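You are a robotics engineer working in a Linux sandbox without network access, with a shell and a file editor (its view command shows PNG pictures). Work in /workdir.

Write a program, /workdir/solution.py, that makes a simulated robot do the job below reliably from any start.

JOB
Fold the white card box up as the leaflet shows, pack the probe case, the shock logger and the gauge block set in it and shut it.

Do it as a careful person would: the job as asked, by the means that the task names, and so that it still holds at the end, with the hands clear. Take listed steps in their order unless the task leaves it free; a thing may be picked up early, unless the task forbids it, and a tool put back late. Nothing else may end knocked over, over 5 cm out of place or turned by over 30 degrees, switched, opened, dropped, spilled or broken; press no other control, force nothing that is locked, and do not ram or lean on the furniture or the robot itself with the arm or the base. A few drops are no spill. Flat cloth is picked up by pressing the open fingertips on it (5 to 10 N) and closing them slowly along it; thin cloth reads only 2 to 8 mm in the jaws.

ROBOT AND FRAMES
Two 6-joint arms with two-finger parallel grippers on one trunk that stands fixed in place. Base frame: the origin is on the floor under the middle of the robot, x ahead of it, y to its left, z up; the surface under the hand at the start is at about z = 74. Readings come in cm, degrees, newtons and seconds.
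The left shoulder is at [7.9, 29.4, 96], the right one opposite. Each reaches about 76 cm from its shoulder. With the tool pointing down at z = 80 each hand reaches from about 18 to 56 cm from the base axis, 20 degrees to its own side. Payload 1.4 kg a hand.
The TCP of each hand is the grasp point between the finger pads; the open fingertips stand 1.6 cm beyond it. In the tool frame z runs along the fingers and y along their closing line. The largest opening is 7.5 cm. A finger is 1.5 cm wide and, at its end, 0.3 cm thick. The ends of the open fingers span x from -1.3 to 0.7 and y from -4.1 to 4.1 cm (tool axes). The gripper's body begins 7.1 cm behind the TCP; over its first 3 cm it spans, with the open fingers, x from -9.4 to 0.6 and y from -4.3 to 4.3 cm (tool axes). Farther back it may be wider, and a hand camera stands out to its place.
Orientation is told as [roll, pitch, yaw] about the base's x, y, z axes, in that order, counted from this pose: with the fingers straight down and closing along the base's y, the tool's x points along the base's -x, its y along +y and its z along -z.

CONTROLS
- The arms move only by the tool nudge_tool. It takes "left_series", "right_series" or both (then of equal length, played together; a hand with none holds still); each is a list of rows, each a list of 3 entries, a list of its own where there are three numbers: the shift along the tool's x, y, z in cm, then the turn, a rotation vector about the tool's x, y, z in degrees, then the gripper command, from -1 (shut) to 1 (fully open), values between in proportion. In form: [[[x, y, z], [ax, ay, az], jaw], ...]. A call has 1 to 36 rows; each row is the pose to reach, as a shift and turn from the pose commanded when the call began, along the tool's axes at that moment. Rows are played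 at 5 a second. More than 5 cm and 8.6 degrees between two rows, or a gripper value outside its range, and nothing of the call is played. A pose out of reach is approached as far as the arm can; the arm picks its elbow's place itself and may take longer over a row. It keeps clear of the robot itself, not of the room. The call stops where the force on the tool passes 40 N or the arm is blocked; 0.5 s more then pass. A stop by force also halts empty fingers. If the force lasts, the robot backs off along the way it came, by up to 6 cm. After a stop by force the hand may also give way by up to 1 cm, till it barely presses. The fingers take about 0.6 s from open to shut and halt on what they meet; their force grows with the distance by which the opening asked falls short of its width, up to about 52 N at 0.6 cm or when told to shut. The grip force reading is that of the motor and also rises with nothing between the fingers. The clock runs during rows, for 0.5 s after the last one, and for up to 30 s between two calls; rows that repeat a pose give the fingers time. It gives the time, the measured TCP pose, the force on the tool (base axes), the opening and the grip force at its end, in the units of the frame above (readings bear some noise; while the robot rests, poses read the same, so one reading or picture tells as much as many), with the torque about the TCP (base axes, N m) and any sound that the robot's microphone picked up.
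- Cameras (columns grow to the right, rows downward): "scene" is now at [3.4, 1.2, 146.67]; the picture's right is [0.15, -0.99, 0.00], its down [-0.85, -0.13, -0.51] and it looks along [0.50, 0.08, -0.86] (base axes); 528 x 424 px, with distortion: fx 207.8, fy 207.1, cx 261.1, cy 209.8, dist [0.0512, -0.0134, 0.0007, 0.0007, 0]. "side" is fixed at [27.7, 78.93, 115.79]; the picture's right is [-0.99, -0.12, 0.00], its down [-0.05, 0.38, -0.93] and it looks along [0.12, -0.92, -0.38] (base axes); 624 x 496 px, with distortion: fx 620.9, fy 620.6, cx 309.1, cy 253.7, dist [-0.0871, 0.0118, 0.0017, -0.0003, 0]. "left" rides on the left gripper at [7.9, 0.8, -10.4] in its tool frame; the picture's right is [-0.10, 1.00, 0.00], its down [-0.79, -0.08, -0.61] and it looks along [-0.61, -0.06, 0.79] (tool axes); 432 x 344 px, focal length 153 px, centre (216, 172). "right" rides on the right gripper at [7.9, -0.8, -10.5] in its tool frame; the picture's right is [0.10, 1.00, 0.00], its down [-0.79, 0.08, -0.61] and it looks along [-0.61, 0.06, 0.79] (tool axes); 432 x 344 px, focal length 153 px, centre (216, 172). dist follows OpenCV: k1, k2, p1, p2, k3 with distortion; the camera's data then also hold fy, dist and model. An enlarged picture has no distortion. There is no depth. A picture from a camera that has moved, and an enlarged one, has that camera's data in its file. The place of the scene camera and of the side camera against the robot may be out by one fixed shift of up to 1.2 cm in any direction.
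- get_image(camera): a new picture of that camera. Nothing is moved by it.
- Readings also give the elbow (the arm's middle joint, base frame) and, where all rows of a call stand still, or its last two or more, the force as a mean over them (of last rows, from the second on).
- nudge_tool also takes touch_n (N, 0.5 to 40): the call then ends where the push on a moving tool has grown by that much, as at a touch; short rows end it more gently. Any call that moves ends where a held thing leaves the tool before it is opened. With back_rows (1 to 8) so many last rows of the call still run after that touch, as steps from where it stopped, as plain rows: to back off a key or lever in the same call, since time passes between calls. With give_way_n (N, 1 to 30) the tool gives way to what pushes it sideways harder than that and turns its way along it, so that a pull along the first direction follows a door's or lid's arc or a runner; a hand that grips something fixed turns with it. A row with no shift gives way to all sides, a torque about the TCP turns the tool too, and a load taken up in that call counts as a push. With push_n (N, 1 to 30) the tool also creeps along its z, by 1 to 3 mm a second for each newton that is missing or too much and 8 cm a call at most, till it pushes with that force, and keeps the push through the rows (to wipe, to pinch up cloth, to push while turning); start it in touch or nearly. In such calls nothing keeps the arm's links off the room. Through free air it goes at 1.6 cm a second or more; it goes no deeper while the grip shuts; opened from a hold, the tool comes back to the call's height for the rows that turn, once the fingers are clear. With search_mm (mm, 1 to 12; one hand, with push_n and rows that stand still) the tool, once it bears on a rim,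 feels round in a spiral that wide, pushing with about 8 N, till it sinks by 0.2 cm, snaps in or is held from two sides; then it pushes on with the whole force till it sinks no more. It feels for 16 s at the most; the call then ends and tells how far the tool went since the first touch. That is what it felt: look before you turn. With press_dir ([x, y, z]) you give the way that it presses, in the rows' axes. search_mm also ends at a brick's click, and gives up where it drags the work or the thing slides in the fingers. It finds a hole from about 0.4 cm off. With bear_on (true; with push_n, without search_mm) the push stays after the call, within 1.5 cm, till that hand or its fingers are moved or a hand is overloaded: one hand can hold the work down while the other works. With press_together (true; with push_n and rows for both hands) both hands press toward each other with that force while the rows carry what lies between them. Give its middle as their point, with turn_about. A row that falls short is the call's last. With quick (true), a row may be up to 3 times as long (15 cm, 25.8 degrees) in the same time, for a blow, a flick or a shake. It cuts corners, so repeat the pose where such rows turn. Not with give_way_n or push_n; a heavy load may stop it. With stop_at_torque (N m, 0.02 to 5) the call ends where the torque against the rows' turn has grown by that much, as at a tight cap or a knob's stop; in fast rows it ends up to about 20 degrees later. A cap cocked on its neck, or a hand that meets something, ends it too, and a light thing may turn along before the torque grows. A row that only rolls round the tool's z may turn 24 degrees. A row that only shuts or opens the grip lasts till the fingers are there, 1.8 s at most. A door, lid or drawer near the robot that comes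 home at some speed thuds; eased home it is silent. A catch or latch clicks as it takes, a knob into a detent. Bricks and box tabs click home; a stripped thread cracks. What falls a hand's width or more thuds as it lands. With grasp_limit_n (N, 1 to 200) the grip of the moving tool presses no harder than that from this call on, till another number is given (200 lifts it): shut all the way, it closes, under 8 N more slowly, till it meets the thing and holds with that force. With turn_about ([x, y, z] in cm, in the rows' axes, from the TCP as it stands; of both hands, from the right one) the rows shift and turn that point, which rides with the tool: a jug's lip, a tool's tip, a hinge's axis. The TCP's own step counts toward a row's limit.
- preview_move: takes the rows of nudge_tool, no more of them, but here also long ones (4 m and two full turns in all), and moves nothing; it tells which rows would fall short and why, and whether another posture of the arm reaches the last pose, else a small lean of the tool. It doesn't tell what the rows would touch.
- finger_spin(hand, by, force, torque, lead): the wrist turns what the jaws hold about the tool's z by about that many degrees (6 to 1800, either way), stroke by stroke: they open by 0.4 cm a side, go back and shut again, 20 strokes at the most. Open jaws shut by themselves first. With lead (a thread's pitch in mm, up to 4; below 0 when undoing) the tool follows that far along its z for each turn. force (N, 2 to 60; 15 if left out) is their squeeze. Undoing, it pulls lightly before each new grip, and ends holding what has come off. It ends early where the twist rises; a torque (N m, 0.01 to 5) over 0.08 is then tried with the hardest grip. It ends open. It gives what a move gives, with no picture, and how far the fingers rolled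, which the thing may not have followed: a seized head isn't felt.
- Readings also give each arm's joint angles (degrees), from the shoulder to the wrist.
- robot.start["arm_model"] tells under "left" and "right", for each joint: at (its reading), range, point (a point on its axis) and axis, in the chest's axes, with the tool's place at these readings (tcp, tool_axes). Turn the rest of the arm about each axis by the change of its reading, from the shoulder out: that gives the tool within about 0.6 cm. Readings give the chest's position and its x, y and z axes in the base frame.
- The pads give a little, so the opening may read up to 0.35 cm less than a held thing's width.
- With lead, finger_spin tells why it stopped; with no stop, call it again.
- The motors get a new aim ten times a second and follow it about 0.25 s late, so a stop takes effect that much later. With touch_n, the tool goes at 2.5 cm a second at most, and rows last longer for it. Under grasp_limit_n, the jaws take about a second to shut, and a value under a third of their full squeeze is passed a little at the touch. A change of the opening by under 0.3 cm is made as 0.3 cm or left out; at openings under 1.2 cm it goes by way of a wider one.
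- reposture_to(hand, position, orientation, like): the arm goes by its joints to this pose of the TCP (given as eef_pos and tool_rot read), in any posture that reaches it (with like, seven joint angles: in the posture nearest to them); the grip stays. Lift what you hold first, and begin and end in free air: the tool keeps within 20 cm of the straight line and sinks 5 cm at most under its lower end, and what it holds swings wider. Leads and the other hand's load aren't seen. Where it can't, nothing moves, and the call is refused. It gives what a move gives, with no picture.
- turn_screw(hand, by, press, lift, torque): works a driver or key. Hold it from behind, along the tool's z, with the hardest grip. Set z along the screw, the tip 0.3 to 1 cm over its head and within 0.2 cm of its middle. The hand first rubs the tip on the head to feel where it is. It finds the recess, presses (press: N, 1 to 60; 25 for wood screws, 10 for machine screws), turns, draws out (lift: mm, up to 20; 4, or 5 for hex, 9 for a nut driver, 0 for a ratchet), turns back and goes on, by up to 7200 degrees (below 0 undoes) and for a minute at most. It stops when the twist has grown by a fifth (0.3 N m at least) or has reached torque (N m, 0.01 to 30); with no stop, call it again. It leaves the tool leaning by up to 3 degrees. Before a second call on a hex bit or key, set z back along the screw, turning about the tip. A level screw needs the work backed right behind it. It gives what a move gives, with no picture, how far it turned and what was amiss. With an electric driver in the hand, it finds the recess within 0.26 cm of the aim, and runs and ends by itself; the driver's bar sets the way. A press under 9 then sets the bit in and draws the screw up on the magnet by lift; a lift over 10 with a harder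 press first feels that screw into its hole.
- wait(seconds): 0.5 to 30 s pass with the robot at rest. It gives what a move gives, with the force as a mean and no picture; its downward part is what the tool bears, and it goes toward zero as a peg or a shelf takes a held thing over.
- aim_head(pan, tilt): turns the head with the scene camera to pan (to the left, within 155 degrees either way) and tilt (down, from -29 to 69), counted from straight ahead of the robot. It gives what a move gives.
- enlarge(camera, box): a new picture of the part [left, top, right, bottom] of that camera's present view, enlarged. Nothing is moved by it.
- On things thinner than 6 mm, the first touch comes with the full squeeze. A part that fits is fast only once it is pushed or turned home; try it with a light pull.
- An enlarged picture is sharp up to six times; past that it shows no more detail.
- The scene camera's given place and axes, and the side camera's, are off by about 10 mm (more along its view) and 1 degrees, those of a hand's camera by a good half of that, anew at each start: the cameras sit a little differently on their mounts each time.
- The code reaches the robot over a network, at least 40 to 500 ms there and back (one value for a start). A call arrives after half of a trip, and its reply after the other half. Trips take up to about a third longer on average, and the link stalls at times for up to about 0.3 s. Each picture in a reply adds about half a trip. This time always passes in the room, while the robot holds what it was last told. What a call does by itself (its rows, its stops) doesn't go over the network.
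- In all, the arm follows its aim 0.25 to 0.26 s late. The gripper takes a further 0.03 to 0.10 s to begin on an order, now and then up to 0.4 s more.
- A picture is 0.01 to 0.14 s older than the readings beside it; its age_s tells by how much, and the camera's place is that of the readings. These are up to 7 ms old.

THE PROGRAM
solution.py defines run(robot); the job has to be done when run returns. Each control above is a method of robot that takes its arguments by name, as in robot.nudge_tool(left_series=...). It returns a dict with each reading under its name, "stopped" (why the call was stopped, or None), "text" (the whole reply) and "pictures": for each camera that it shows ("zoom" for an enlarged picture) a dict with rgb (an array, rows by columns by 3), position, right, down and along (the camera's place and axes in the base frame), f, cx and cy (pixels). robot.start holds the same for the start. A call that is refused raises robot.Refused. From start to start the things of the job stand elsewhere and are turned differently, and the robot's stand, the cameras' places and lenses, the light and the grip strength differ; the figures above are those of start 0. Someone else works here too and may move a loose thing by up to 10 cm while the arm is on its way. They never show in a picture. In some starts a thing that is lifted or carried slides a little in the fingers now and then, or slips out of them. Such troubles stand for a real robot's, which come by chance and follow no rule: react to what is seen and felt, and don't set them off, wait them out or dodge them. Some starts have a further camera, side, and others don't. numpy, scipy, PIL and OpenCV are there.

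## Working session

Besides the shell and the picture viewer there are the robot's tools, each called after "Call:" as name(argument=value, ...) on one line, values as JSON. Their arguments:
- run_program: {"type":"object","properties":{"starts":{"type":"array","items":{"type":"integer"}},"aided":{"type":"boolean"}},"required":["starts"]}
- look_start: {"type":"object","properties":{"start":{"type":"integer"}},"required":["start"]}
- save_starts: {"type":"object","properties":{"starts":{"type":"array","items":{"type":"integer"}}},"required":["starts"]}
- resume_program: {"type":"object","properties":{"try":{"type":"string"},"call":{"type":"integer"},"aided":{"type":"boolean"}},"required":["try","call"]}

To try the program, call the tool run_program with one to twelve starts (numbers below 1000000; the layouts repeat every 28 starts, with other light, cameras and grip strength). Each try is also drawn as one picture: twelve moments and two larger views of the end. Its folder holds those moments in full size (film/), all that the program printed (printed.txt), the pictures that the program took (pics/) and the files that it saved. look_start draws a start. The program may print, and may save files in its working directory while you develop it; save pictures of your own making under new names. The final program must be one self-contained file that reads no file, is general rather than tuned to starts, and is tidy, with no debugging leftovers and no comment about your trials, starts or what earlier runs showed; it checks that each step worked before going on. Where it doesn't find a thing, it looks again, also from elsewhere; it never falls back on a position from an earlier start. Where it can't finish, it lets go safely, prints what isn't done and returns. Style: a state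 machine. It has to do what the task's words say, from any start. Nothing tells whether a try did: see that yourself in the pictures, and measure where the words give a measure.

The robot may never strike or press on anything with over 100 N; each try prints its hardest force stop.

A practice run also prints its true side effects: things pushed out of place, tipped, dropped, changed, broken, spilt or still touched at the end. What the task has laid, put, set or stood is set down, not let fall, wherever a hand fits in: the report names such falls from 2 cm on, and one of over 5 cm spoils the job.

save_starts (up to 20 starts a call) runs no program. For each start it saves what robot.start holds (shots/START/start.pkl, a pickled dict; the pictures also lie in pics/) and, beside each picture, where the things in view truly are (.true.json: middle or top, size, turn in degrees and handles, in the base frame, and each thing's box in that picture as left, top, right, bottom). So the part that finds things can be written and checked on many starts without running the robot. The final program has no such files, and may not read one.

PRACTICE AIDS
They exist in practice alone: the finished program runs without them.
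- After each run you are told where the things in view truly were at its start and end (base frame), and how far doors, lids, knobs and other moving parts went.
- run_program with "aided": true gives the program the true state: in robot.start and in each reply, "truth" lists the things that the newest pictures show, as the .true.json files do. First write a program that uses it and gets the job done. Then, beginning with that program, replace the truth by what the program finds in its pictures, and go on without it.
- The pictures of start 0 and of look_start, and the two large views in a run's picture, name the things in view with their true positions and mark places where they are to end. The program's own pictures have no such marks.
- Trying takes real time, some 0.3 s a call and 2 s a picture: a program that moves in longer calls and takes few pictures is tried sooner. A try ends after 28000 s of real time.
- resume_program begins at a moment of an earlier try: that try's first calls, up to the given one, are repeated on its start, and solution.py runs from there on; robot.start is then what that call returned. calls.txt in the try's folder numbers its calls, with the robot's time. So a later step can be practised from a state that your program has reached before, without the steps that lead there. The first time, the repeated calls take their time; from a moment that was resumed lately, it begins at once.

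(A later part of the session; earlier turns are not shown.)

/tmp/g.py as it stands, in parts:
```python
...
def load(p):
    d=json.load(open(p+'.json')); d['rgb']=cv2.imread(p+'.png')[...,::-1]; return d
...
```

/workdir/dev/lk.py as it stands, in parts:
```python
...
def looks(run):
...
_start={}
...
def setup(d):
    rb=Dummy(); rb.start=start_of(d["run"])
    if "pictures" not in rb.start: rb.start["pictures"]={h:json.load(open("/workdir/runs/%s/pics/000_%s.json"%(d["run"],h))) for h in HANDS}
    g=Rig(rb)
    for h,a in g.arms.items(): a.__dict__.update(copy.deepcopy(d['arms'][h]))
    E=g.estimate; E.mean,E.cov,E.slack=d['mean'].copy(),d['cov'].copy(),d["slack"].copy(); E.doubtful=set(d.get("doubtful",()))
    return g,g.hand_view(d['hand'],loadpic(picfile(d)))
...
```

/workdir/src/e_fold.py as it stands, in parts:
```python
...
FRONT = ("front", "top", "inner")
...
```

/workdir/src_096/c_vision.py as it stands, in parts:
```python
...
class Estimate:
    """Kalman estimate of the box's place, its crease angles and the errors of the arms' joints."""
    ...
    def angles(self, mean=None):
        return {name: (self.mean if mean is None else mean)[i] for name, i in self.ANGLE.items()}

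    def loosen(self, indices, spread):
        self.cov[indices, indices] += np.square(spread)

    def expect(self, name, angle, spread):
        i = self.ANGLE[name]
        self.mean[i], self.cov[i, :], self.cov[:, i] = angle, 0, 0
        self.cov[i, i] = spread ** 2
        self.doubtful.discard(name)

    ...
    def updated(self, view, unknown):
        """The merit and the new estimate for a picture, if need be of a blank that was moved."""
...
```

Call:
resume_program(try="098_start131", call=315, aided=true)

```text
start 131: the program ran to its end; ended at 1329 s after 303 calls; force stops 0; side effects: none; picture: runs/106_start131/film.png
truly, at the start (base frame, cm): white card box middle [34.5, -22.2, 74.1], turned -162.0 degrees; probe case middle [36.3, 11.8, 75.4], turned 94.0 degrees; white card box inside top [34.6, -22.3, 74.3], turned -162.0 degrees; shock logger middle [43.9, 12.8, 75.4], turned 101.0 degrees; gauge block set middle [28.7, 10.9, 75.3], turned 99.0 degrees; goods tray middle [36.3, 11.8, 74.5], turned 97.0 degrees; white card box front wall middle [31.3, -12.1, 74.1], turned to -0.0 degrees (shut 90.0, open 0.0); white card box wall top middle [30.5, -9.4, 74.1], turned to -0.0 degrees (shut 90.0, open 0.0); white card box right side middle [23.5, -25.7, 74.1], turned to 0.0 degrees (shut 90.0, open 0.0); white card box left side middle [45.6, -18.7, 74.1], turned to 0.0 degrees (shut 90.0, open 0.0); white card box back wall middle [37.8, -32.3, 74.1], turned to -0.0 degrees (shut 90.0, open 0.0); white card box inner wall middle [29.6, -6.8, 74.1], turned to 0.0 degrees (shut 90.0, open 0.0); white card box right front ear middle [20.2, -15.5, 74.1], turned to -0.0 degrees (shut 90.0, open 0.0); white card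 box left front ear middle [42.3, -8.4, 74.1], turned to -0.0 degrees (shut 90.0, open 0.0); white card box right back ear middle [26.7, -35.8, 74.1], turned to 0.0 degrees (shut 90.0, open 0.0); white card box left back ear middle [48.8, -28.7, 74.1], turned to 0.0 degrees (shut 90.0, open 0.0)
truly, at the end (base frame, cm): white card box middle [36.5, -19.1, 74.1], turned 177.0 degrees; probe case middle [36.3, 11.8, 75.4], turned 94.0 degrees; white card box inside top [36.5, -19.2, 74.3], turned 177.0 degrees; shock logger middle [43.9, 12.8, 75.4], turned 101.0 degrees; gauge block set middle [28.7, 10.9, 75.3], turned 99.0 degrees; white card box right lid wing middle [24.6, -39.4, 74.2], turned to 0.1 degrees (shut 90.0, open 0.0); white card box lid flap middle [34.6, -49.4, 74.2], turned to 0.3 degrees (shut 90.0, open 0.0); white card box lid middle [35.2, -39.8, 74.2], turned to -0.1 degrees (shut 90.0, open 0.0); white card box right back ear middle [25.9, -28.9, 76.5], turned to -12.7 degrees (shut 90.0, open 0.0); white card box back wall middle [35.8, -29.7, 74.2], turned to 0.1 degrees (shut 90.0, open 0.0); white card box left lid wing middle [45.7, -40.7, 74.2], turned to 0.1 degrees (shut 90.0, open 0.0); white card box right side middle [27.1, -18.5, 76.6], turned to 84.7 degrees (shut 90.0, open 0.0)
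truly, parts that move: white card box front wall turns from 90 (shut) to 0 (open) degrees: -0 at the start, -0.1 to 53 on the way, 17.7 at the end; white card box wall top turns from 90 (shut) to 0 (open) degrees: -0 at the start, -0 to 158.5 on the way, 94.5 at the end; white card box right side turns from 90 (shut) to 0 (open) degrees: 0 at the start, 0 to 90 on the way, 84.7 at the end; white card box left side turns from 90 (shut) to 0 (open) degrees: 0 at the start, 0 to 90.8 on the way, 89.8 at the end; white card box back wall turns from 90 (shut) to 0 (open) degrees: -0 at the start, -0.3 to 2.3 on the way, 0.1 at the end; white card box inner wall turns from 90 (shut) to 0 (open) degrees: 0 at the start, -4.4 to 11.1 on the way, 1 at the end; white card box right front ear turns from 90 (shut) to 0 (open) degrees: -0 at the start, -0 to 124.6 on the way, 82.9 at the end; white card box left front ear turns from 90 (shut) to 0 (open) degrees: -0 at the start, -0 to 127.8 on the way, 92 at the end
Could not roll inner wall: the inner wall does not stay down.
Could not roll inner wall: the inner wall does not stay down.
Not done: raise front wall, and all steps after it.
```

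```bash
cd /workdir; cut -c1-260 runs/106_start131/log.txt | grep -v " lag " | sed 's/be+=[^ ]* //; s/be-=[^ ]* //' | head -90
```

```text
== find_blank
717 #8 survey [ 34.  -22.4  83. ] 0.83
724 #13 look r m0.97 twice box 35.7 -22.6 y83 t0 (+0.8 +0.4 +0)| F=19(10) T=62(40) s+=88 fe+=93 s-=90 fe-=92 be-=-33
736 #20 look l m0.84 twice box 35.7 -22.6 y83 t0 (+0.6 -0.0 +5)| F=19(10) T=62(40) s+=88 fe+=93 s-=90 fe-=92 be-=-33
745 #23 look r m0.96 box 35.7 -22.6 y83 t0 (+0.6 -0.0 +5)| F=19(10) T=62(40) s+=88 fe+=93 s-=90 fe-=92 be-=-33
== raise_front_wall
751 #27 tell [0.67 0.81 0.67 0.72 0.8  0.77]: l [19.4  3.4  8.8] [12.9  2.9 12.5] w7.5 g0 F[1 1 0] r [ 3.7  0.7 12. ] [-3.4 -1.9 12. ] w7.5 g0 F[0 1 0]  F=19(10) T=62(40) s+=88 fe+=93 s-=90 fe-=92 be-=-33
   told box 35.7 -22.6 y83 t0 (+0.4 +0.1 +3)| F=19(14) T=62(38) I=0(13) s+=88 fe+=93 s-=90 fe-=92 be-=-33
751 #27 place front: [ 36.1 -22.5  85.6] 16.1 -> [ 38. -19.  84.] 6.9
775 #30 look r m0.92 box 35.7 -22.6 y83 t0 (+0.4 +0.3 +2)| F=19(15) T=62(38) I=0(13) s+=88 fe+=93 s-=90 fe-=92 be-=-33
783 #34 look r m0.88 box 37.1 -19.4 y82 t0 (+0.5 +0.4 +2)| F=19(15) T=62(38) I=0(12) s+=88 fe+=93 s-=90 fe-=92 be-=-33
783 #34 place front: [ 37.6 -19.   84.5] 6.9 -> [ 38. -19.  84.] 6.9
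786 #36 look r m0.88 box 37.1 -19.4 y82 t0 (+0.5 +0.4 +2)| F=19(15) T=62(38) I=0(12) s+=88 fe+=93 s-=90 fe-=92 be-=-33
794 #40 look r m0.89 box 37.0 -19.4 y83 t0 (+0.5 +0.5 +2)| F=19(15) T=62(38) I=0(12) s+=88 fe+=93 s-=90 fe-=92 be-=-33
797 #42 look r m0.86 box 37.0 -19.4 y83 t0 (+0.5 +0.5 +1)| F=19(15) T=62(38) I=0(12) s+=88 fe+=93 s-=90 fe-=92 be-=-33
805 #46 look r m0.89 box 37.0 -19.5 y83 t0 (+0.4 +0.6 +2)| F=19(15) T=62(38) I=0(12) s+=88 fe+=93 s-=91 fe-=92 be-=-33
808 #48 look r m0.92 box 37.0 -19.5 y83 t0 (+0.5 +0.7 +2)| F=19(15) T=62?(38) I=0?(12) s+=88 fe+=93 s-=91 fe-=92 be-=-33
810 #50 look r m0.75 box 37.0 -19.5 y83 t0 (+0.5 +0.7 +2)| F=19(15) T=62?(38) I=0?(12) s+=88 fe+=93 s-=91 fe-=92 be-=-33
826 #55 carried: l [7.9 2.2 9.1] [7.9 2.2 9.1] w0.0 g32 F[ 6  4 -1] r [-5.1  2.6  0.6] [-4.8 -3.3  0.5] w6.0 g0 F[-1  2 21]  F=9(15) T=62(38) I=1(12) s+=88 fe+=93 s-=91 fe-=92 be-=-33
835 #59 look l m0.77 box 37.0 -19.4 y83 t0 (+0.6 +0.6 +2)| F=8(15) T=60(38) I=0(12) s+=88 fe+=93? s-=90 fe-=92 be-=-33
849 #68 lifted: l [6.1 3.2 3.5] [6.1 3.2 3.5] w0.0 g41 F[3 2 2] r [-5.   2.6  0.6] [-4.8 -3.4  0.5] w6.0 g0 F[-2  0 20]  F=13 T=62(38) I=1(12) s+=89 fe+=93 s-=90 fe-=92 be-=-33
857 #74 tell [0.72 0.88 0.77 0.82 0.81 0.87]: l [19.7  2.8  8.4] [13.2  2.5 12.1] w7.4 g0 F[-1 -1  0] r [-5.   2.6  0.6] [-4.8 -3.4  0.5] w6.0 g0 F[-1  1 20]  F=13 T=62(38) I=1(12) s+=88 fe+=92 s-=90 fe-=92 be-=-33
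   told box 37.0 -19.4 y83 t0 (+0.6 +0.9 +2)| F=13 T=62(38) I=1(14) s+=88 fe+=92 s-=90 fe-=92 be-=-33
== again raise_front_wall
857 #74 place front: [ 37.6 -18.5  85.1] 6.5 -> [ 38. -19.  84.] 6.9
872 #78 look r m0.90 box 37.0 -19.4 y83 t0 (+0.6 +0.8 +2)| F=13 T=62(38) I=1(14) s+=88 fe+=92 s-=90 fe-=92 be-=-33
880 #82 look r m0.93 box 36.8 -19.3 y83 t0 (+0.5 +0.8 +3)| F=13 T=62(38) I=1(14) s+=88 fe+=92 s-=90 fe-=92 be-=-33
884 #85 look r m0.89 box 36.8 -19.3 y83 t0 (+0.5 +0.8 +2)| F=13 T=62(38) I=1(14) s+=88 fe+=92 s-=90 fe-=92 be-=-33
892 #89 look r m0.87 box 36.7 -19.4 y84 t0 (+0.6 +0.8 +2)| F=13 T=62(38) I=1(14) s+=88 fe+=92 s-=90 fe-=92 be-=-33
896 #92 look r m0.93 box 36.7 -19.4 y84 t0 (+0.6 +0.8 +2)| F=13 T=62?(38) I=1?(14) s+=88 fe+=92 s-=90 fe-=92 be-=-33
898 #94 look r m0.75 box 36.7 -19.4 y84 t0 (+0.6 +0.8 +2)| F=13 T=62?(38) I=1?(14) s+=88 fe+=92 s-=90 fe-=92 be-=-33
916 #100 carried: l [10.9  2.7  8.2] [10.6  2.7  8.2] w0.2 g34 F[10  5 -3] r [-4.7  2.7  0.6] [-4.5 -3.3  0.5] w6.0 g0 F[-3  2 22]  F=53(13) T=48(38) I=-2(14) s+=88 fe+=92 s-=90 fe-=92 be-=-33
929 #106 look l m0.56 twice box 36.8 -19.4 y84 t0 (+0.5 +0.7 +1)| F=27(13) T=52(38) I=-2(14) s+=88 fe+=92 s-=90 fe-=92? be-=-33
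944 #116 lifted: l [6.2 3.2 3.5] [6.2 3.2 3.5] w0.0 g37 F[1 1 1] r [-4.8  2.6  0.5] [-4.6 -3.4  0.5] w6.0 g0 F[-3  2 24]  F=24(13) T=61(38) I=1(14) s+=90 fe+=93 s-=90 fe-=92 be-=-33
953 #123 tell [0.73 0.74 0.61 0.75 0.68 0.78]: l [19.6  2.8  8.3] [13.1  2.7 12.1] w7.5 g0 F[ 0  0 -1] r [-4.8  2.7  0.5] [-4.6 -3.3  0.5] w6.0 g0 F[-3  2 24]  F=24(13) T=61(38) I=1(14) s+=88 fe+=92 s-=90 fe-=92 be-=-33
   told box 36.9 -19.3 y84 t0 (+0.7 +0.6 +2)| F=24(38) T=61(36) s+=88 fe+=92 s-=90 fe-=92 be-=-33
== roll_inner_wall
972 #127 roll 47: l [11.7  2.2  4.9] [8.7 2.  7.9] w4.3 g1 F[2 1 1] r [-4.8  2.7  0.5] [-4.6 -3.3  0.5] w6.0 g0 F[-3  2 24]  F=36 T=82(36) s+=88 fe+=92 s-=90 fe-=92 be-=-33
974 #129 roll 56: l [11.2  2.2  3.7] [7.1 2.  7.7] w5.7 g0 F[11  4 10] r [-4.8  2.7  0.5] [-4.6 -3.3  0.5] w6.0 g0 F[-4  1 23]  F=30(38) T=118(36) I=4(-1) s+=89 fe+=93 s-=90 fe-=92 be-=-33
976 #131 roll 84: l [11.6  2.3  1. ] [6.8 1.9 5. ] w6.3 g0 F[9 2 9] r [-4.8  2.7  0.5] [-4.6 -3.3  0.5] w6.0 g0 F[-4  1 22]  F=0(38) T=158(36) I=6(-1) s+=89 fe+=99(92) s-=90 fe-=99(92) be-=-33
978 #133 roll 100: l [11.5  2.3  0.9] [6.6 1.9 4.4] w6.0 g0 F[10  2 12] r [-4.8  2.7  0.5] [-4.6 -3.3  0.5] w6.0 g0 F[-3  1 23]  F=0(38) T=158(36) I=6(-1) s+=89 fe+=99(92) s-=90 fe-=100(92) be-=-33
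980 #135 roll 115: l [11.4  2.2  1. ] [7.  1.9 3.4] w5.0 g1 F[ 8  2 11] r [-4.8  2.7  0.5] [-4.6 -3.3  0.5] w6.0 g0 F[-3  2 25]  F=0(38) T=158(36) I=6(-1) s+=89 fe+=100(92) s-=90 fe-=100(92) be-=-33
982 #137 roll 130: l [11.2  2.2  1.1] [7.3 2.  2.7] w4.3 g1 F[8 1 9] r [-4.8  2.7  0.5] [-4.6 -3.3  0.5] w6.0 g0 F[-3  2 23]  F=0(38) T=158(36) I=6(-1) s+=89 fe+=100(92) s-=90 fe-=100(92) be-=-33
983 #139 roll 145: l [11.1  2.1  1.1] [7.9 2.  2. ] w3.3 g2 F[7 1 7] r [-4.8  2.7  0.5] [-4.6 -3.3  0.5] w6.0 g0 F[-3  2 24]  F=0(38) T=158(36) I=6(-1) s+=88 fe+=100(92) s-=90 fe-=100(92) be-=-33
985 #141 roll 160: l [9.7 2.  1.6] [7.5 1.9 2. ] w2.3 g0 F[4 2 2] r [-4.8  2.7  0.5] [-4.6 -3.3  0.5] w6.0 g0 F[-4  1 24]  F=2(38) T=158(36) I=6(-1) s+=87 fe+=103(92) s-=90 fe-=104(92) be-=-33
989 #143 squeezed: l [6.8 1.9 2.5] [6.8 1.9 2.5] w0.0 g37 F[1 1 1] r [-4.7  2.7  0.5] [-4.6 -3.3  0.5] w6.0 g0 F[-3  1 24]  F=8(38) T=94(36) s+=86 fe+=93 s-=88(92) fe-=92 be-=-33
996 #148 tell [0.52 0.49 0.51 0.6  0.57 0.7  0.62 0.78]: l [19.9  2.6  8.6] [13.4  2.3 12.4] w7.5 g0 F[ 0 -1  0] r [-4.7  2.7  0.5] [-4.6 -3.3  0.5] w6.0 g0 F[-3  2 23]  F=8(38) T=90(36) s+=86 fe+=93 s-=88(92) fe-=92 be-=-33
   told box 36.9 -19.3 y84 t0 (+0.4 +0.8 +2)| F=8 T=90(85) I=0(5) s+=86 fe+=93 s-=88(92) fe-=92 be-=-33
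996 #149 TROUBLE the inner wall does not stay down: l [20.   2.6  8.6] [13.5  2.4 12.3] w7.5 g0 F[ 0 -1  0] r [-4.7  2.7  0.5] [-4.6 -3.3  0.5] w6.0 g0 F[-3  2 23]  F=8 T=90(85) I=0(5) s+=86 fe+=93 s-=88(92) fe-=92 be-=-33
1022 #154 survey [ 36.   -18.8   82.82] 0.88
1026 #156 look r m0.97 box 37.2 -19.3 y84 t0 (+0.6 +0.8 +2)| F=9 T=90(85) I=0(6) s+=86 fe+=93 s-=88 fe-=92 be-=-33
== again roll_inner_wall
== again raise_front_wall
1026 #156 place front: [ 37.8 -18.5  85.9] 6.8 -> [ 39. -18.  84.] 6.5
1031 #158 look r m0.89 box 37.2 -19.3 y84 t0 (+0.6 +0.9 +2)| F=9 T=90(85) I=0(5) s+=86 fe+=93 s-=88 fe-=92 be-=-33
1039 #162 look r m0.89 box 37.2 -19.2 y84 t0 (+0.7 +0.9 +2)| F=9 T=90(85) I=0(5) s+=88 fe+=93 s-=88 fe-=92 be-=-33
1043 #165 look r m0.92 box 37.2 -19.2 y84 t0 (+0.7 +0.9 +2)| F=9 T=90(85) I=0(5) s+=88 fe+=93 s-=88 fe-=92 be-=-33
1051 #169 look r m0.89 box 37.0 -19.3 y85 t0 (+0.5 +1.1 +2)| F=9 T=90(85) I=0(5) s+=88 fe+=92 s-=90 fe-=92 be-=-33
1055 #171 look r m0.95 box 37.0 -19.3 y85 t0 (+0.5 +1.0 +2)| F=9 T=90?(85) I=0(5) s+=88 fe+=92 s-=90 fe-=92 be-=-33
1056 #173 look r m0.80 box 37.0 -19.3 y85 t0 (+0.5 +1.0 +2)| F=9 T=90?(84) I=0?(5) s+=88 fe+=92 s-=90 fe-=92 be-=-33
1073 #179 carried: l [11.1  2.4  8. ] [10.9  2.4  7.9] w0.2 g33 F[ 7  2 -3] r [-4.7  2.6  0.6] [-4.5 -3.4  0.6] w6.0 g0 F[-3  2 24]  F=49(9) T=52(84) I=-4(5) s+=88 fe+=92 s-=90 fe-=92 be-=-32
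1086 #186 look l m0.62 twice box 37.0 -19.2 y85 t0 (+0.6 +0.7 +1)| F=22(9) T=76(84) I=-1(5) s+=88 fe+=92? s-=90 fe-=92 be-=-32
1102 #196 lifted: l [6.4 3.1 3.7] [6.4 3.1 3.7] w0.0 g41 F[0 0 1] r [-4.7  2.6  0.5] [-4.5 -3.4  0.5] w6.0 g0 F[-3  0 22]  F=12(9) T=97(84) I=1(5) s+=88 fe+=92 s-=90 fe-=92 be-=-32
1110 #203 tell [0.65 0.71 0.57 0.72 0.69 0.69]: l [19.9  2.9  8.1] [13.4  2.7 11.8] w7.5 g0 F[ 0  1 -1] r [-4.7  2.6  0.5] [-4.5 -3.4  0.5] w6.0 g0 F[-2  0 22]  F=16(9) T=92(84) I=1(5) s+=88 fe+=92 s-=90 fe-=92 be-=-32
   told box 37.0 -19.2 y85 t0 (+0.7 +0.7 +1)| F=16(43) T=92(37) s+=88 fe+=92 s-=90 fe-=92 be-=-32
== again roll_inner_wall
1132 #208 look r m0.75 box 37.0 -19.2 y85 t0 (+0.7 +0.7 +1)| F=16(42) T=92(37) s+=88 fe+=92 s-=90 fe-=92 be-=-32
1142 #212 look r m0.80 box 36.9 -19.1 y85 t0 (+0.6 +0.7 +2)| F=16(42) T=92(37) s+=88 fe+=92 s-=90 fe-=92 be-=-32
1145 #214 look r m0.75 box 36.9 -19.1 y85 t0 (+0.6 +0.7 +2)| F=16(42) T=92(37) s+=88 fe+=92 s-=90 fe-=92 be-=-32
1155 #218 look r m0.80 box 36.8 -19.3 y85 t0 (+0.6 +0.9 +2)| F=16(42) T=92(37) s+=88 fe+=92 s-=90 fe-=92 be-=-32
1161 #220 look r m0.89 box 36.8 -19.3 y85 t0 (+0.6 +0.9 +2)| F=16(42) T=92?(37) s+=88 fe+=92 s-=90 fe-=92 be-=-32
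1164 #223 look r m0.69 box 36.8 -19.3 y85 t0 (+0.6 +0.9 +2)| F=16(42) T=92?(37) s+=88 fe+=92 s-=90 fe-=92 be-=-32
1177 #228 roll 47: l [11.5  2.3  5.4] [8.7 2.2 8.3] w4.0 g0 F[2 0 0] r [-4.9  2.4  0.5] [-4.7 -3.6  0.5] w6.0 g0 F[-2  1 20]  F=23(42) T=96(37) s+=88 fe+=92 s-=90 fe-=92 be-=-32
1179 #230 roll 56: l [10.4  2.3  3.3] [6.3 2.1 7.3] w5.7 g0 F[2 0 3] r [-4.9  2.4  0.5] [-4.7 -3.6  0.5] w6.0 g0 F[-2  1 21]  F=17(42) T=135(37) I=3 s+=88 fe+=98(92) s-=90 fe-=98(90) be-=-32
1182 #232 roll 84: l [10.5  2.4  1.4] [5.8 2.1 5.6] w6.3 g0 F[3 1 6] r [-4.9  2.4  0.5] [-4.7 -3.6  0.5] w6.0 g0 F[-2  1 21]  F=0(42) T=158(37) I=6(1) s+=88 fe+=99(92) s-=90 fe-=99(90) be-=-32
1183 #234 roll 100: l [10.4  2.4  1.2] [5.6 2.1 4.9] w6.0 g0 F[5 2 9] r [-4.9  2.4  0.5] [-4.7 -3.6  0.5] w6.0 g0 F[-1  1 21]  F=0(42) T=158(37) I=9(1) s+=88 fe+=104(92) s-=90 fe-=105(90) be-=-32
1186 #236 roll 115: l [10.1  2.4  1.2] [5.9 2.2 3.8] w4.9 g0 F[6 1 8] r [-4.9  2.5  0.5] [-4.7 -3.5  0.5] w6.0 g0 F[-3  1 23]  F=0(42) T=157(37) I=10(1) s+=88 fe+=105(92) s-=90 fe-=106(90) be-=-32
1187 #238 roll 130: l [9.9 2.4 1.3] [6.1 2.2 3.1] w4.2 g0 F[5 1 7] r [-4.9  2.5  0.5] [-4.7 -3.5  0.5] w6.0 g0 F[-2  1 21]  F=0(42) T=157(37) I=11(1) s+=88 fe+=105(92) s-=90 fe-=106(90) be-=-32
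1189 #240 roll 145: l [9.7 2.3 1.3] [6.6 2.2 2.4] w3.3 g1 F[4 1 6] r [-4.9  2.5  0.5] [-4.7 -3.5  0.5] w6.0 g0 F[-2  1 21]  F=0(42) T=157(37) I=11(1) s+=87 fe+=105(92) s-=90 fe-=106(90) be-=-32
1191 #242 roll 160: l [8.9 2.3 1.7] [6.7 2.3 2.2] w2.3 g0 F[5 2 2] r [-4.9  2.5  0.5] [-4.7 -3.5  0.5] w6.0 g0 F[-3  2 22]  F=4(42) T=158(37) I=8(1) s+=86 fe+=109(92) s-=89 fe-=110(90) be-=-32
1195 #244 squeezed: l [6.4 2.1 2.5] [6.4 2.1 2.5] w0.0 g37 F[-1 -1  0] r [-4.9  2.5  0.5] [-4.7 -3.5  0.5] w6.0 g0 F[-2  1 21]  F=9(42) T=94(37) s+=85(88) fe+=93 s-=88 fe-=92 be-=-32
1201 #249 tell [0.7  0.69 0.66 0.57 0.58 0.65 0.67 0.85]: l [20.   2.8  8.4] [13.5  2.5 12.2] w7.5 g0 F[-1 -1  0] r [-4.9  2.5  0.5] [-4.7 -3.5  0.5] w6.0 g0 F[-2  0 21]  F=9(42) T=94(37) s+=85(88) fe+=79(92) s-=88 fe-=92 be-=-32
   told box 36.9 -19.2 y85 t0 (+0.4 +1.1 +2)| F=9(12) T=94(87) I=1(7) s+=85 fe+=79(92) s-=88(91) fe-=92 be-=-32
1201 #250 TROUBLE the inner wall does not stay down: l [20.   2.9  8.4] [13.6  2.6 12.1] w7.5 g0 F[-1 -1  0] r [-4.9  2.5  0.5] [-4.7 -3.5  0.5] w6.0 g0 F[-2  0 21]  F=9(12) T=94(87) I=1(7) s+=85 fe+=79(92) s-=88(91) fe-=92 be-=-32
1223 #255 survey [ 35.2 -18.8  84.2] 0.88
1229 #258 look r m0.94 box 36.6 -19.2 y85 t0 (+0.4 +0.7 +2)| F=9 T=94(88) I=1(7) s+=85 fe+=79(92) s-=88 fe-=92 be-=-32
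== again roll_inner_wall
== again raise_front_wall
1229 #258 place front: [ 37.  -18.5  87.4] 8.2 -> [ 38. -19.  84.] 6.9
1234 #261 look r m0.87 box 36.6 -19.2 y85 t0 (+0.5 +0.8 +2)| F=9 T=94(88) I=1(7) s+=85 fe+=79(92) s-=88 fe-=92 be-=-32
```

```bash
cd /workdir; grep -h -A3 "lifted:" runs/09[3-6]*/log.txt | grep -v "lid lifted" | grep "lifted:\|told" | sed 's/r \[.*\]  F/ F/; s/s+=.*//' | head -40; ls runs/106_start131/pics | wc -l; ls runs/106_start131/pics | sed -n 1,80p | tr '\n' ' '
```

```text
611 #257 lifted: l [4.2 3.9 5.5] [4.2 3.9 5.5] w0.0 g44 F[3 0 4]  F=91(0) T=79(23) I=11(0) 
   told box 39.6 -17.6 y83 t0 (-1.3 -0.3 -1)| F=51 T=44 I=4 
567 #248 lifted: l [3.8 2.2 5.9] [3.8 2.2 5.9] w0.0 g37 F[-1 -1  4]  F=88(0) T=77(25) I=11(0) 
   told box 36.8 -18.2 y87 t0 (+0.3 -0.4 -1)| F=48 T=42 I=3 
585 #260 lifted: l [5.1 0.7 5.7] [5.1 0.7 5.7] w0.0 g40 F[2 0 2]  F=91(0) T=76(25) I=10(0) 
   told box 35.1 -14.3 y88 t0 (+2.0 +0.2 +0)| F=50 T=41 I=3 
554 #236 lifted: l [5.  3.  5.6] [5.  3.  5.6] w0.0 g44 F[2 1 5]  F=91(0) T=79(25) I=11(0) 
   told box 39.7 -11.5 y91 t0 (+0.1 +0.3 +1)| F=50 T=43 I=4 
601 #239 lifted: l [5.1 3.8 5.7] [5.1 3.8 5.7] w0.0 g40 F[2 1 5]  F=91(0) T=80(21) I=7(0) 
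   told box 38.7 -16.7 y83 t0 (-0.7 +0.3 +1)| F=51 T=44 I=2(5) 
596 #286 lifted: l [4.5 4.1 5.9] [4.5 4.1 5.9] w0.0 g38 F[0 0 4]  F=90(0) T=75(25) I=10(0) 
   told box 40.6 -10.8 y91 t0 (-1.3 +0.2 +0)| F=49 T=40 
641 #276 lifted: l [3.4 2.8 5.5] [3.4 2.8 5.5] w0.0 g45 F[3 4 5]  F=91(0) T=80(23) I=13(0) 
   told box 38.1 -17.8 y87 t0 (-0.4 -1.4 -3)| F=50 T=44 I=4 
514 #227 lifted: l [4.6 3.7 6.1] [4.6 3.7 6.1] w0.0 g42 F[ 8  2 11]  F=91(0) T=65(23) I=21(0) 
   told box 42.3 -9.8 y94 t0 (-0.8 -0.7 -1)| F=51 T=37(42) I=8(5) 
520 #235 lifted: l [5.3 3.1 5.6] [5.3 3.1 5.6] w0.0 g42 F[2 0 5]  F=91(0) T=80(24) I=11(0) 
   told box 37.5 -21.0 y81 t0 (-0.1 +0.5 +1)| F=50 T=43 I=3 
493 #223 lifted: l [4.  4.3 5.6] [4.  4.3 5.6] w0.0 g37 F[2 2 5]  F=91(0) T=82(22) I=9(0) 
   told box 41.6 -11.3 y91 t0 (-1.5 -0.7 -2)| F=51 T=45 I=1(6) 
446 #209 lifted: l [4.2 3.1 5.5] [4.2 3.1 5.5] w0.0 g43 F[ 1 -1  4]  F=91(0) T=84(18) I=11(0) 
   told box 40.4 -11.1 y90 t0 (-0.5 -0.6 -1)| F=50 T=46 I=4 
582 #238 lifted: l [5.8 2.6 5.4] [5.8 2.6 5.4] w0.0 g39 F[2 1 7]  F=91(0) T=85(24) I=9(0) 
   told box 38.9 -12.1 y88 t0 (+0.5 +1.0 +2)| F=51 T=46(43) I=2(6) 
572 #258 lifted: l [4.1 2.5 5.9] [4.1 2.5 5.9] w0.0 g39 F[ 0 -2  2]  F=86(0) T=83(28) I=10(0) 
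   told box 40.3 -11.2 y91 t0 (-0.2 -0.5 -1)| F=46 T=46(42) I=1(5) 
555 #248 lifted: l [3.9 2.2 5.7] [3.9 2.2 5.7] w0.0 g42 F[2 1 3]  F=91(0) T=80(22) I=10(0) 
   told box 40.4 -14.6 y87 t0 (+0.3 -0.5 +0)| F=50 T=44 I=1(6) 
559 #251 lifted: l [4.8 2.6 5.3] [4.8 2.6 5.3] w0.0 g39 F[2 1 6]  F=91(0) T=84(23) I=11(0) 
   told box 36.6 -13.5 y87 t0 (+0.3 -0.1 +0)| F=50 T=45 I=4 
487 #216 lifted: l [5.2 1.6 5.5] [5.2 1.6 5.5] w0.0 g42 F[ 2 -1  5]  F=91(0) T=84(23) I=9(0) 
   told box 38.3 -14.0 y89 t0 (+1.2 +0.4 +2)| F=51 T=46(43) I=3 
621 #267 lifted: l [5.1 2.4 5.3] [5.1 2.4 5.3] w0.0 g41 F[4 3 7]  F=91(0) T=84(23) I=9(0) 
   told box 36.6 -17.8 y85 t0 (+0.7 +0.3 +0)| F=51 T=46(43) I=2(6) 
551 #258 lifted: l [5.2 4.4 5.5] [5.2 4.4 5.5] w0.0 g42 F[1 2 5]  F=90(0) T=78(23) I=10(0) 
   told box 41.1 -11.2 y94 t0 (-1.3 +0.5 +1)| F=50 T=42 I=2 
564 #244 lifted: l [5.6 3.5 5.4] [5.6 3.5 5.4] w0.0 g45 F[2 0 5]  F=90(0) T=83(26) I=10(0) 
   told box 40.6 -12.5 y87 t0 (-0.3 +1.0 +1)| F=50 T=45(42) I=2(5) 
495 #228 lifted: l [4.1 2.2 5.7] [4.1 2.2 5.7] w0.0 g42 F[0 0 3]  F=91(0) T=75(26) I=12(0) 
   told box 38.9 -13.6 y91 t0 (+0.5 -0.3 +0)| F=49 T=40 I=4 
194
366_left.json 366_left.png 370_zoom.json 370_zoom.png 371_zoom.json 371_zoom.png 373_scene.json 373_scene.png 374_zoom.json 374_zoom.png 377_right.json 377_right.png 379_right.json 379_right.png 383_zoom.json 383_zoom.png 384_left.json 384_left.png 386_left.json 386_left.png 389_right.json 389_right.png 392_left.json 392_left.png 393_scene.json 393_scene.png 396_right.json 396_right.png 400_right.json 400_right.png 402_right.json 402_right.png 406_right.json 406_right.png 408_right.json 408_right.png 412_right.json 412_right.png 415_right.json 415_right.png 417_right.json 417_right.png 422_scene.json 422_scene.png 426_left.json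 426_left.png 435_scene.json 435_scene.png 440_left.json 440_left.png 441_scene.json 441_scene.png 445_right.json 445_right.png 449_right.json 449_right.png 452_right.json 452_right.png 456_right.json 456_right.png 459_right.json 459_right.png 461_right.json 461_right.png 468_scene.json 468_scene.png 472_left.json 472_left.png 474_left.json 474_left.png 484_scene.json 484_scene.png 490_left.json 490_left.png 491_scene.json 491_scene.png 495_scene.json 495_scene.png 497_scene.json 497_scene.png 
```

```bash
cd /workdir; R=runs/106_start131/pics; python3 dev/mont.py /tmp/a.png 3 520 $R/392_left.png $R/440_left.png $R/490_left.png $R/408_right.png $R/389_right.png $R/468_scene.png; cat dev/lk.py; sed -n 1,400p src/c_vision.py | sed -n '150,347p'
```

```text
"""offline replay of looks"""
import glob,pickle,zlib,base64,json,time,copy,os
exec(open('/workdir/dev/sv.py').read().split("if __name__")[0])
for f in sorted(glob.glob('/workdir/src/[d-x]_*.py')): exec(open(f).read())
def DBG(*a): pass
class Dummy: pass
def looks(run):
    out=[]; f=open('/workdir/runs/%s/looks.pkl'%run,'rb')
    while True:
        try: out.append(pickle.load(f))
        except EOFError: break
    for h in ('left','right'):
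        fs=sorted(glob.glob('/workdir/runs/%s/pics/*_%s.png'%(run,h)),key=lambda f:int(os.path.basename(f).split('_')[0]))[1:]
        own=[d for d in out if d['hand']==h]
        if len(fs)!=len(own): print('count differs',run,h,len(fs),len(own))
        for d,f in zip(own,fs): d['file']=f[:-4]
    for d in out: d['run']=run
    return out
_start={}
def start_of(run):
    if run not in _start:
        f=sorted(glob.glob('/workdir/runs/%s/ck_*.b64'%run))[0]
        import io
        class U(pickle.Unpickler):
            def find_class(s,m,n):
                try: return super().find_class(m,n)
                except Exception: return object
        _start[run]=U(io.BytesIO(zlib.decompress(base64.b64decode(open(f).read())))).load()['start']
    return _start[run]
def picfile(d):
    return d.get('file')
def setup(d):
    rb=Dummy(); rb.start=start_of(d["run"])
    if "pictures" not in rb.start: rb.start["pictures"]={h:json.load(open("/workdir/runs/%s/pics/000_%s.json"%(d["run"],h))) for h in HANDS}
    g=Rig(rb)
    for h,a in g.arms.items(): a.__dict__.update(copy.deepcopy(d['arms'][h]))
    E=g.estimate; E.mean,E.cov,E.slack=d['mean'].copy(),d['cov'].copy(),d["slack"].copy(); E.doubtful=set(d.get("doubtful",()))
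    return g,g.hand_view(d['hand'],loadpic(picfile(d)))
def true_angles(d,E):
    return {n:d['T'][n]['now'] if n in d['T'] else E.angles()[n] for n in HINGES}
def overlay(view,edges,scale=2):
    im=cv2.resize(view.rgb[...,::-1].astype(np.uint8),None,fx=scale,fy=scale,interpolation=cv2.INTER_CUBIC)
    for p,a in zip(edges.pixels,edges.agreement()):
        cv2.circle(im,tuple(((p+0.5)*scale).astype(int).tolist()),1,(0,200,0) if a>0.35 else (0,0,255),-1)
    return im
def truefit(d):
    g,v=setup(d); E=g.estimate
    for n,a in true_angles(d,E).items(): E.expect(n,a,0.5)
    E.loosen(Estimate.ERROR[d['hand']],Estimate.JOINT_ERROR*0.2)
    m=E.search(v,E.mean,E.widened(1)); m,c,ed=E.refine(v,m,E.mean,E.widened(3))
    return g,v,m,ed

    def box(self, mean=None):
        x, y, yaw = (self.mean if mean is None else mean)[self.BOX]
        return planar(x, y, TABLE, yaw)

    def angles(self, mean=None):
        return {name: (self.mean if mean is None else mean)[i] for name, i in self.ANGLE.items()}

    def loosen(self, indices, spread):
        self.cov[indices, indices] += np.square(spread)

    def expect(self, name, angle, spread):
        i = self.ANGLE[name]
        self.mean[i], self.cov[i, :], self.cov[:, i] = angle, 0, 0
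        self.cov[i, i] = spread ** 2
        self.doubtful.discard(name)

    def trusted(self):
        return [name for name in PANELS if not self.doubtful.intersection(lineage(name))]

    def edges(self, view, mean, reach, only=None):
        camera = view.locate(mean[self.ERROR[view.source]])[0]
        return Edges(view, inverse(self.box(mean)) @ camera, self.angles(mean), reach, only or view.panels)

    def jacobian(self, view, mean, edges):
        """Pixels that each edge point moves along its normal for a unit of each unknown."""
        camera, twists = view.locate(mean[self.ERROR[view.source]])
        box, degree = self.box(mean), np.pi / 180
        points = apply(box, edges.points)
        flat = (edges.pixels - view.centre) / view.f
        pull = np.c_[edges.normals, -np.sum(edges.normals * flat, axis=1)] @ camera[:3, :3].T
        pull *= (view.f / edges.depth)[:, None]
        wrench = np.c_[pull, np.cross(points, pull)]
        jac = np.zeros((len(points), len(mean)))
        jac[:, :2] = pull[:, :2]
        jac[:, 2] = wrench @ twist(box[:3, 3], UP) * degree
        poses = panel_poses(self.angles(mean))
        for name, i in self.ANGLE.items():
            point, axis = crease(name)
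            pose = box @ poses[name]
            rides = np.isin(edges.names, riders(name))
            jac[rides, i] = wrench[rides] @ twist(apply(pose, point), pose[:3, :3] @ axis) * degree
        jac[:, self.ERROR[view.source]] = -wrench @ twists.T
        jac[:, self.BLOOM] = edges.polarity
        return jac

    def search(self, view, mean, cov, reach=24):
        """Coarse fit: draw states from the prior and keep narrowing on those that score best."""
        edges = self.edges(view, mean, reach)
        if len(edges.names) < 20:
            return mean
        values, vectors = np.linalg.eigh(cov)
        root = vectors * np.sqrt(np.maximum(values, 0))
        jac = self.jacobian(view, mean, edges) @ root / edges.STEP
        _, strength, ways = np.linalg.svd(jac, full_matrices=False)
        ways = ways[strength > 0.7 * np.sqrt(len(jac))]
        if not len(ways):
            return mean
        jac, rows = (jac @ ways.T).astype(np.float32), np.arange(len(jac))
        centre, shape = np.zeros(len(ways)), np.eye(len(ways))
        for blur in (5.0, 4.0, 3.0, 2.0, 1.5):
            scores = cv2.GaussianBlur(edges.scores, (31, 1), blur, borderType=cv2.BORDER_CONSTANT)
            scores[:, [0, -1]] = 0
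            draws = centre + self.random.standard_normal((800, len(ways))) @ shape.T
            index = np.clip(draws.astype(np.float32) @ jac.T + edges.reach + 0.5, 0, 2 * edges.reach)
            total = scores[rows, index.astype(int)] @ edges.weights - 0.25 * np.sum(draws ** 2, axis=1)
            elite = draws[np.argsort(-total)[:30]]
            centre = elite.mean(axis=0)
            shape = np.linalg.cholesky(0.9 * np.cov(elite.T).reshape(shape.shape) + 0.1 * shape @ shape.T)
        return mean + root @ ways.T @ centre

    def refine(self, view, mean, prior, cov, spreads=(6.0, 3.0, 1.5, 1.0)):
        """Robust least squares from `mean` on. Gives the state, its covariance and the last edges."""
        information = np.linalg.inv(cov)
        for spread in spreads:
            edges = self.edges(view, mean, 2 * spread + 2)
            if len(edges.names) < 20:
                return prior, cov, edges
            jac = self.jacobian(view, mean, edges)
            shifts, scores = edges.best(spread * 1.5)
            step = np.zeros(len(mean))
            for _ in range(5):
                weights = 0.5 * edges.weights * scores / (1 + ((shifts - jac @ step) / (0.6 * spread)) ** 2) ** 2
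                normal = information + jac.T @ (weights[:, None] * jac)
                step = np.linalg.solve(normal, jac.T @ (weights * shifts) + information @ (prior - mean))
            mean = mean + step
        return mean, np.linalg.inv(normal), edges

    def scan(self, view, mean, unknown):
        """The angles of some creases, out of those to be tried, at which their panels match the picture best.

        An ear that is turned in is seen almost edge on and has few edges to show, so it gets a start."""
        def score(angles):
            trial = mean.copy()
            trial[[self.ANGLE[name] for name in unknown]] = angles
            edges = self.edges(view, trial, 2, [panel for name in unknown for panel in riders(name)])
            turned_in = any("ear" in name and angle > 70 for name, angle in zip(unknown, angles))
            return np.sum(edges.weights * (edges.agreement() - 0.3)) + 4 * turned_in

        return dict(zip(unknown, max(itertools.product(*unknown.values()), key=score)))

    def widened(self, factor):
        cov = self.cov.copy()
        cov[self.BOX, self.BOX] += (factor * self.slack) ** 2
        return cov

    def place(self, view):
        """Fit the view's panels; where the box may have slid, try other places until one fits."""
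        around = [(np.cos(a), np.sin(a)) for a in np.arange(8) * np.pi / 4]
        offsets = [(0, 0)] + [(r * x, r * y) for r in (2.5, 5.0) for x, y in around if self.slack[0] > 0.4]
        best = (-np.inf, 0.0, self.mean)
        for offset in offsets:
            mean = self.mean.copy()
            mean[:2] += self.slack[:2] * offset
            mean, _, edges = self.refine(view, self.search(view, mean, self.widened(1)), self.mean, self.widened(3))
            share, amount = merit(edges)
            if share * amount > best[0]:
                best = (share * amount, share, mean)
            if best[1] > 0.8 and best[0] > 50:
                break
        return best[2]

    def fit(self, view, unknown):
        """The merit of a fit to a picture, the new estimate that it gives, and how far that is from this one."""
        new = copy.deepcopy(self)
        new.doubtful |= set(unknown)
        view.panels = new.trusted()
        mean = new.place(view)
        for name, angle in new.scan(view, mean, unknown).items() if unknown else ():
            new.expect(name, angle, 6.0)
            mean[self.ANGLE[name]] = angle
        view.panels = new.trusted()
        prior, own = new.widened(3), np.r_[self.BOX, self.ERROR[view.source]]
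        new.mean, new.cov, edges = new.refine(view, mean, new.mean, prior, (4.0, 2.5, 1.5, 1.0) if unknown else (1.5, 1.0))
        new.slack = np.zeros(3)
        step = (new.mean - self.mean)[own]
        return merit(edges)[0], new, step @ np.linalg.solve(prior[np.ix_(own, own)], step)

    def updated(self, view, unknown):
        """The merit and the new estimate for a picture, if need be of a blank that was moved."""
        share, new, surprise = self.fit(view, unknown)
        if (share < 0.82 or surprise > 10) and self.slack[0] < 1.5:
            loose = copy.copy(self)
            loose.slack = vec(1.5, 1.5, 4)
            moved = loose.fit(view, unknown)
            if moved[0] > max(0.65, share + (0.08 if surprise < 10 else -0.02)):
                return moved[:2]
        return share, new


def twist(point, axis):
    """Motion of a unit turn (one radian) about an axis through a point."""
    return np.r_[np.cross(point, axis), axis]


def merit(edges):
    """Share of the expected edges that the picture bears out, and their amount."""
    found = np.sum(edges.weights * (edges.agreement() > 0.35))
    return found / (np.sum(edges.weights) + 5.0), found


def finger_apex(opening, s):
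    """The corner of a fingertip (tool frame) that stands out in the hand's own camera."""
    return vec(0.5, s * (opening / 2 + 0.12), 1.6)


def find_apex(view, mount, opening, s):
    """Pixel of the end of one dark finger against a lighter ground, or None."""
    apex = finger_apex(opening, s)
    (guess, behind), depth = view.project(mount, [apex, apex + vec(-0.5, s * 0.12, -1.0)])
    forward = unit(guess - behind)
    scale = view.f / depth[0]
    a, b = np.meshgrid(np.arange(-1.3, 1.3, 0.02), np.arange(-1.6, 1.4, 0.02))
    pixels = guess + scale * (b[..., None] * forward + a[..., None] * vec(forward[1], -forward[0]))
    patch = view.sample(view.light, pixels)
    dark, ground = np.percentile(patch[:25], 10), np.percentile(patch[-50:], 30)
    if ground < 1.6 * dark + 10:
        return None
    _, labels = cv2.connectedComponents((patch < (dark + ground) / 2 + 3).astype(np.uint8))
    sizes = np.bincount(labels[:10].ravel(), minlength=2)
    rows, columns = np.nonzero(labels == 1 + sizes[1:].argmax())
    if len(rows) < 300 or rows.max() > len(patch) - 5:
        return None
    end = rows >= rows.max() - 6
    return pixels[rows.max(), int(round(columns[end].mean()))]


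def mount_shift(sightings):
    """Shift of a hand camera in the tool frame that brings the fingertips to where they are seen."""
    rows, sides = [], []
    for view, mount, apex, pixel in sightings:
        ray = unit(view.rays(mount, pixel))
        rows.append(np.eye(3) - np.outer(ray, ray))
        sides.append(rows[-1] @ (apex - mount[:3, 3]))
    rows, sides = np.vstack(rows + [0.05 * np.eye(3)]), np.concatenate(sides + [np.zeros(3)])
    shift = np.linalg.lstsq(rows, sides, rcond=None)[0]
    return shift, np.abs(rows @ shift - sides)[:-3].max()
```

View /tmp/a.png

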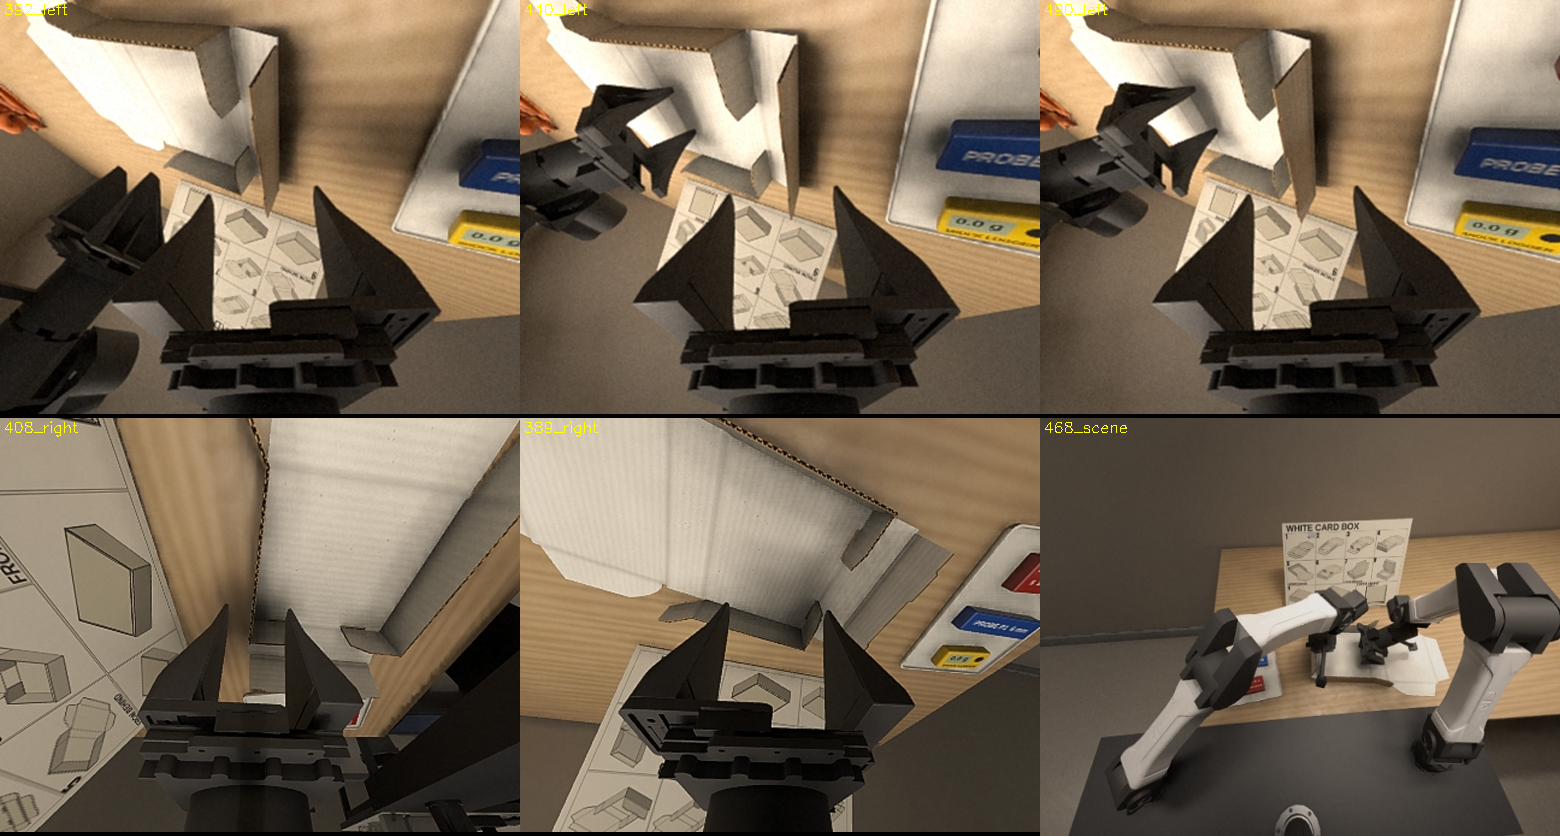

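```bash
cd /workdir; export OMP_NUM_THREADS=1 OPENBLAS_NUM_THREADS=1; cat > /tmp/t1.py <<'E'
exec(open('/workdir/dev/lk.py').read())
import sys
_start['106_start131']=pickle.load(open('/workdir/shots/131/start.pkl','rb'))
run='106_start131'
out=[]; f=open('/workdir/runs/%s/looks.pkl'%run,'rb')
while True:
    try: out.append(pickle.load(f))
    except EOFError: break
for h in ('left','right'):
    fs=sorted(glob.glob('/workdir/runs/%s/pics/*_%s.png'%(run,h)),key=lambda f:int(os.path.basename(f).split('_')[0]))
    own=[d for d in out if d['hand']==h]
    print(h,len(fs),len(own)); fs=fs[len(fs)-len(own):]
    for d,f in zip(own,fs): d['file']=f[:-4]; d['run']=run
for d in out:
    if 'watch_front' not in d['by']: continue
    g,v=setup(d); E=g.estimate
    E.loosen(Estimate.ERROR['left'],Estimate.JOINT_ERROR*0.2)
    E.expect('inner',2,2); E.doubtful|=set(FRONT); E.doubtful.discard('inner')
    t=time.time()
    sh,new=E.updated(v,{'front':range(0,60,4),'top':range(10,105,5)})
    print(d['file'][-8:],[round(d['T'][n]['now']) for n in FRONT],[round(new.angles()[n]) for n in FRONT],round(sh,2),round(time.time()-t,1))
E
python3 /tmp/t1.py
```

```text
left 16 15
right 37 37
392_left [19, 62, 0] [11, 51, 2] 0.8 3.3
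440_left [13, 62, 1] [36, 21, 2] 0.82 1.5
490_left [24, 61, 1] [20, 41, 2] 0.74 4.3
515_left [8, 90, 0] [5, 95, 2] 0.8 2.7
570_left [16, 92, 1] [13, 101, 2] 0.86 1.3
616_left [9, 94, 1] [11, 52, 2] 0.68 2.7
668_left [18, 95, 1] [16, 45, 2] 0.68 4.3
```

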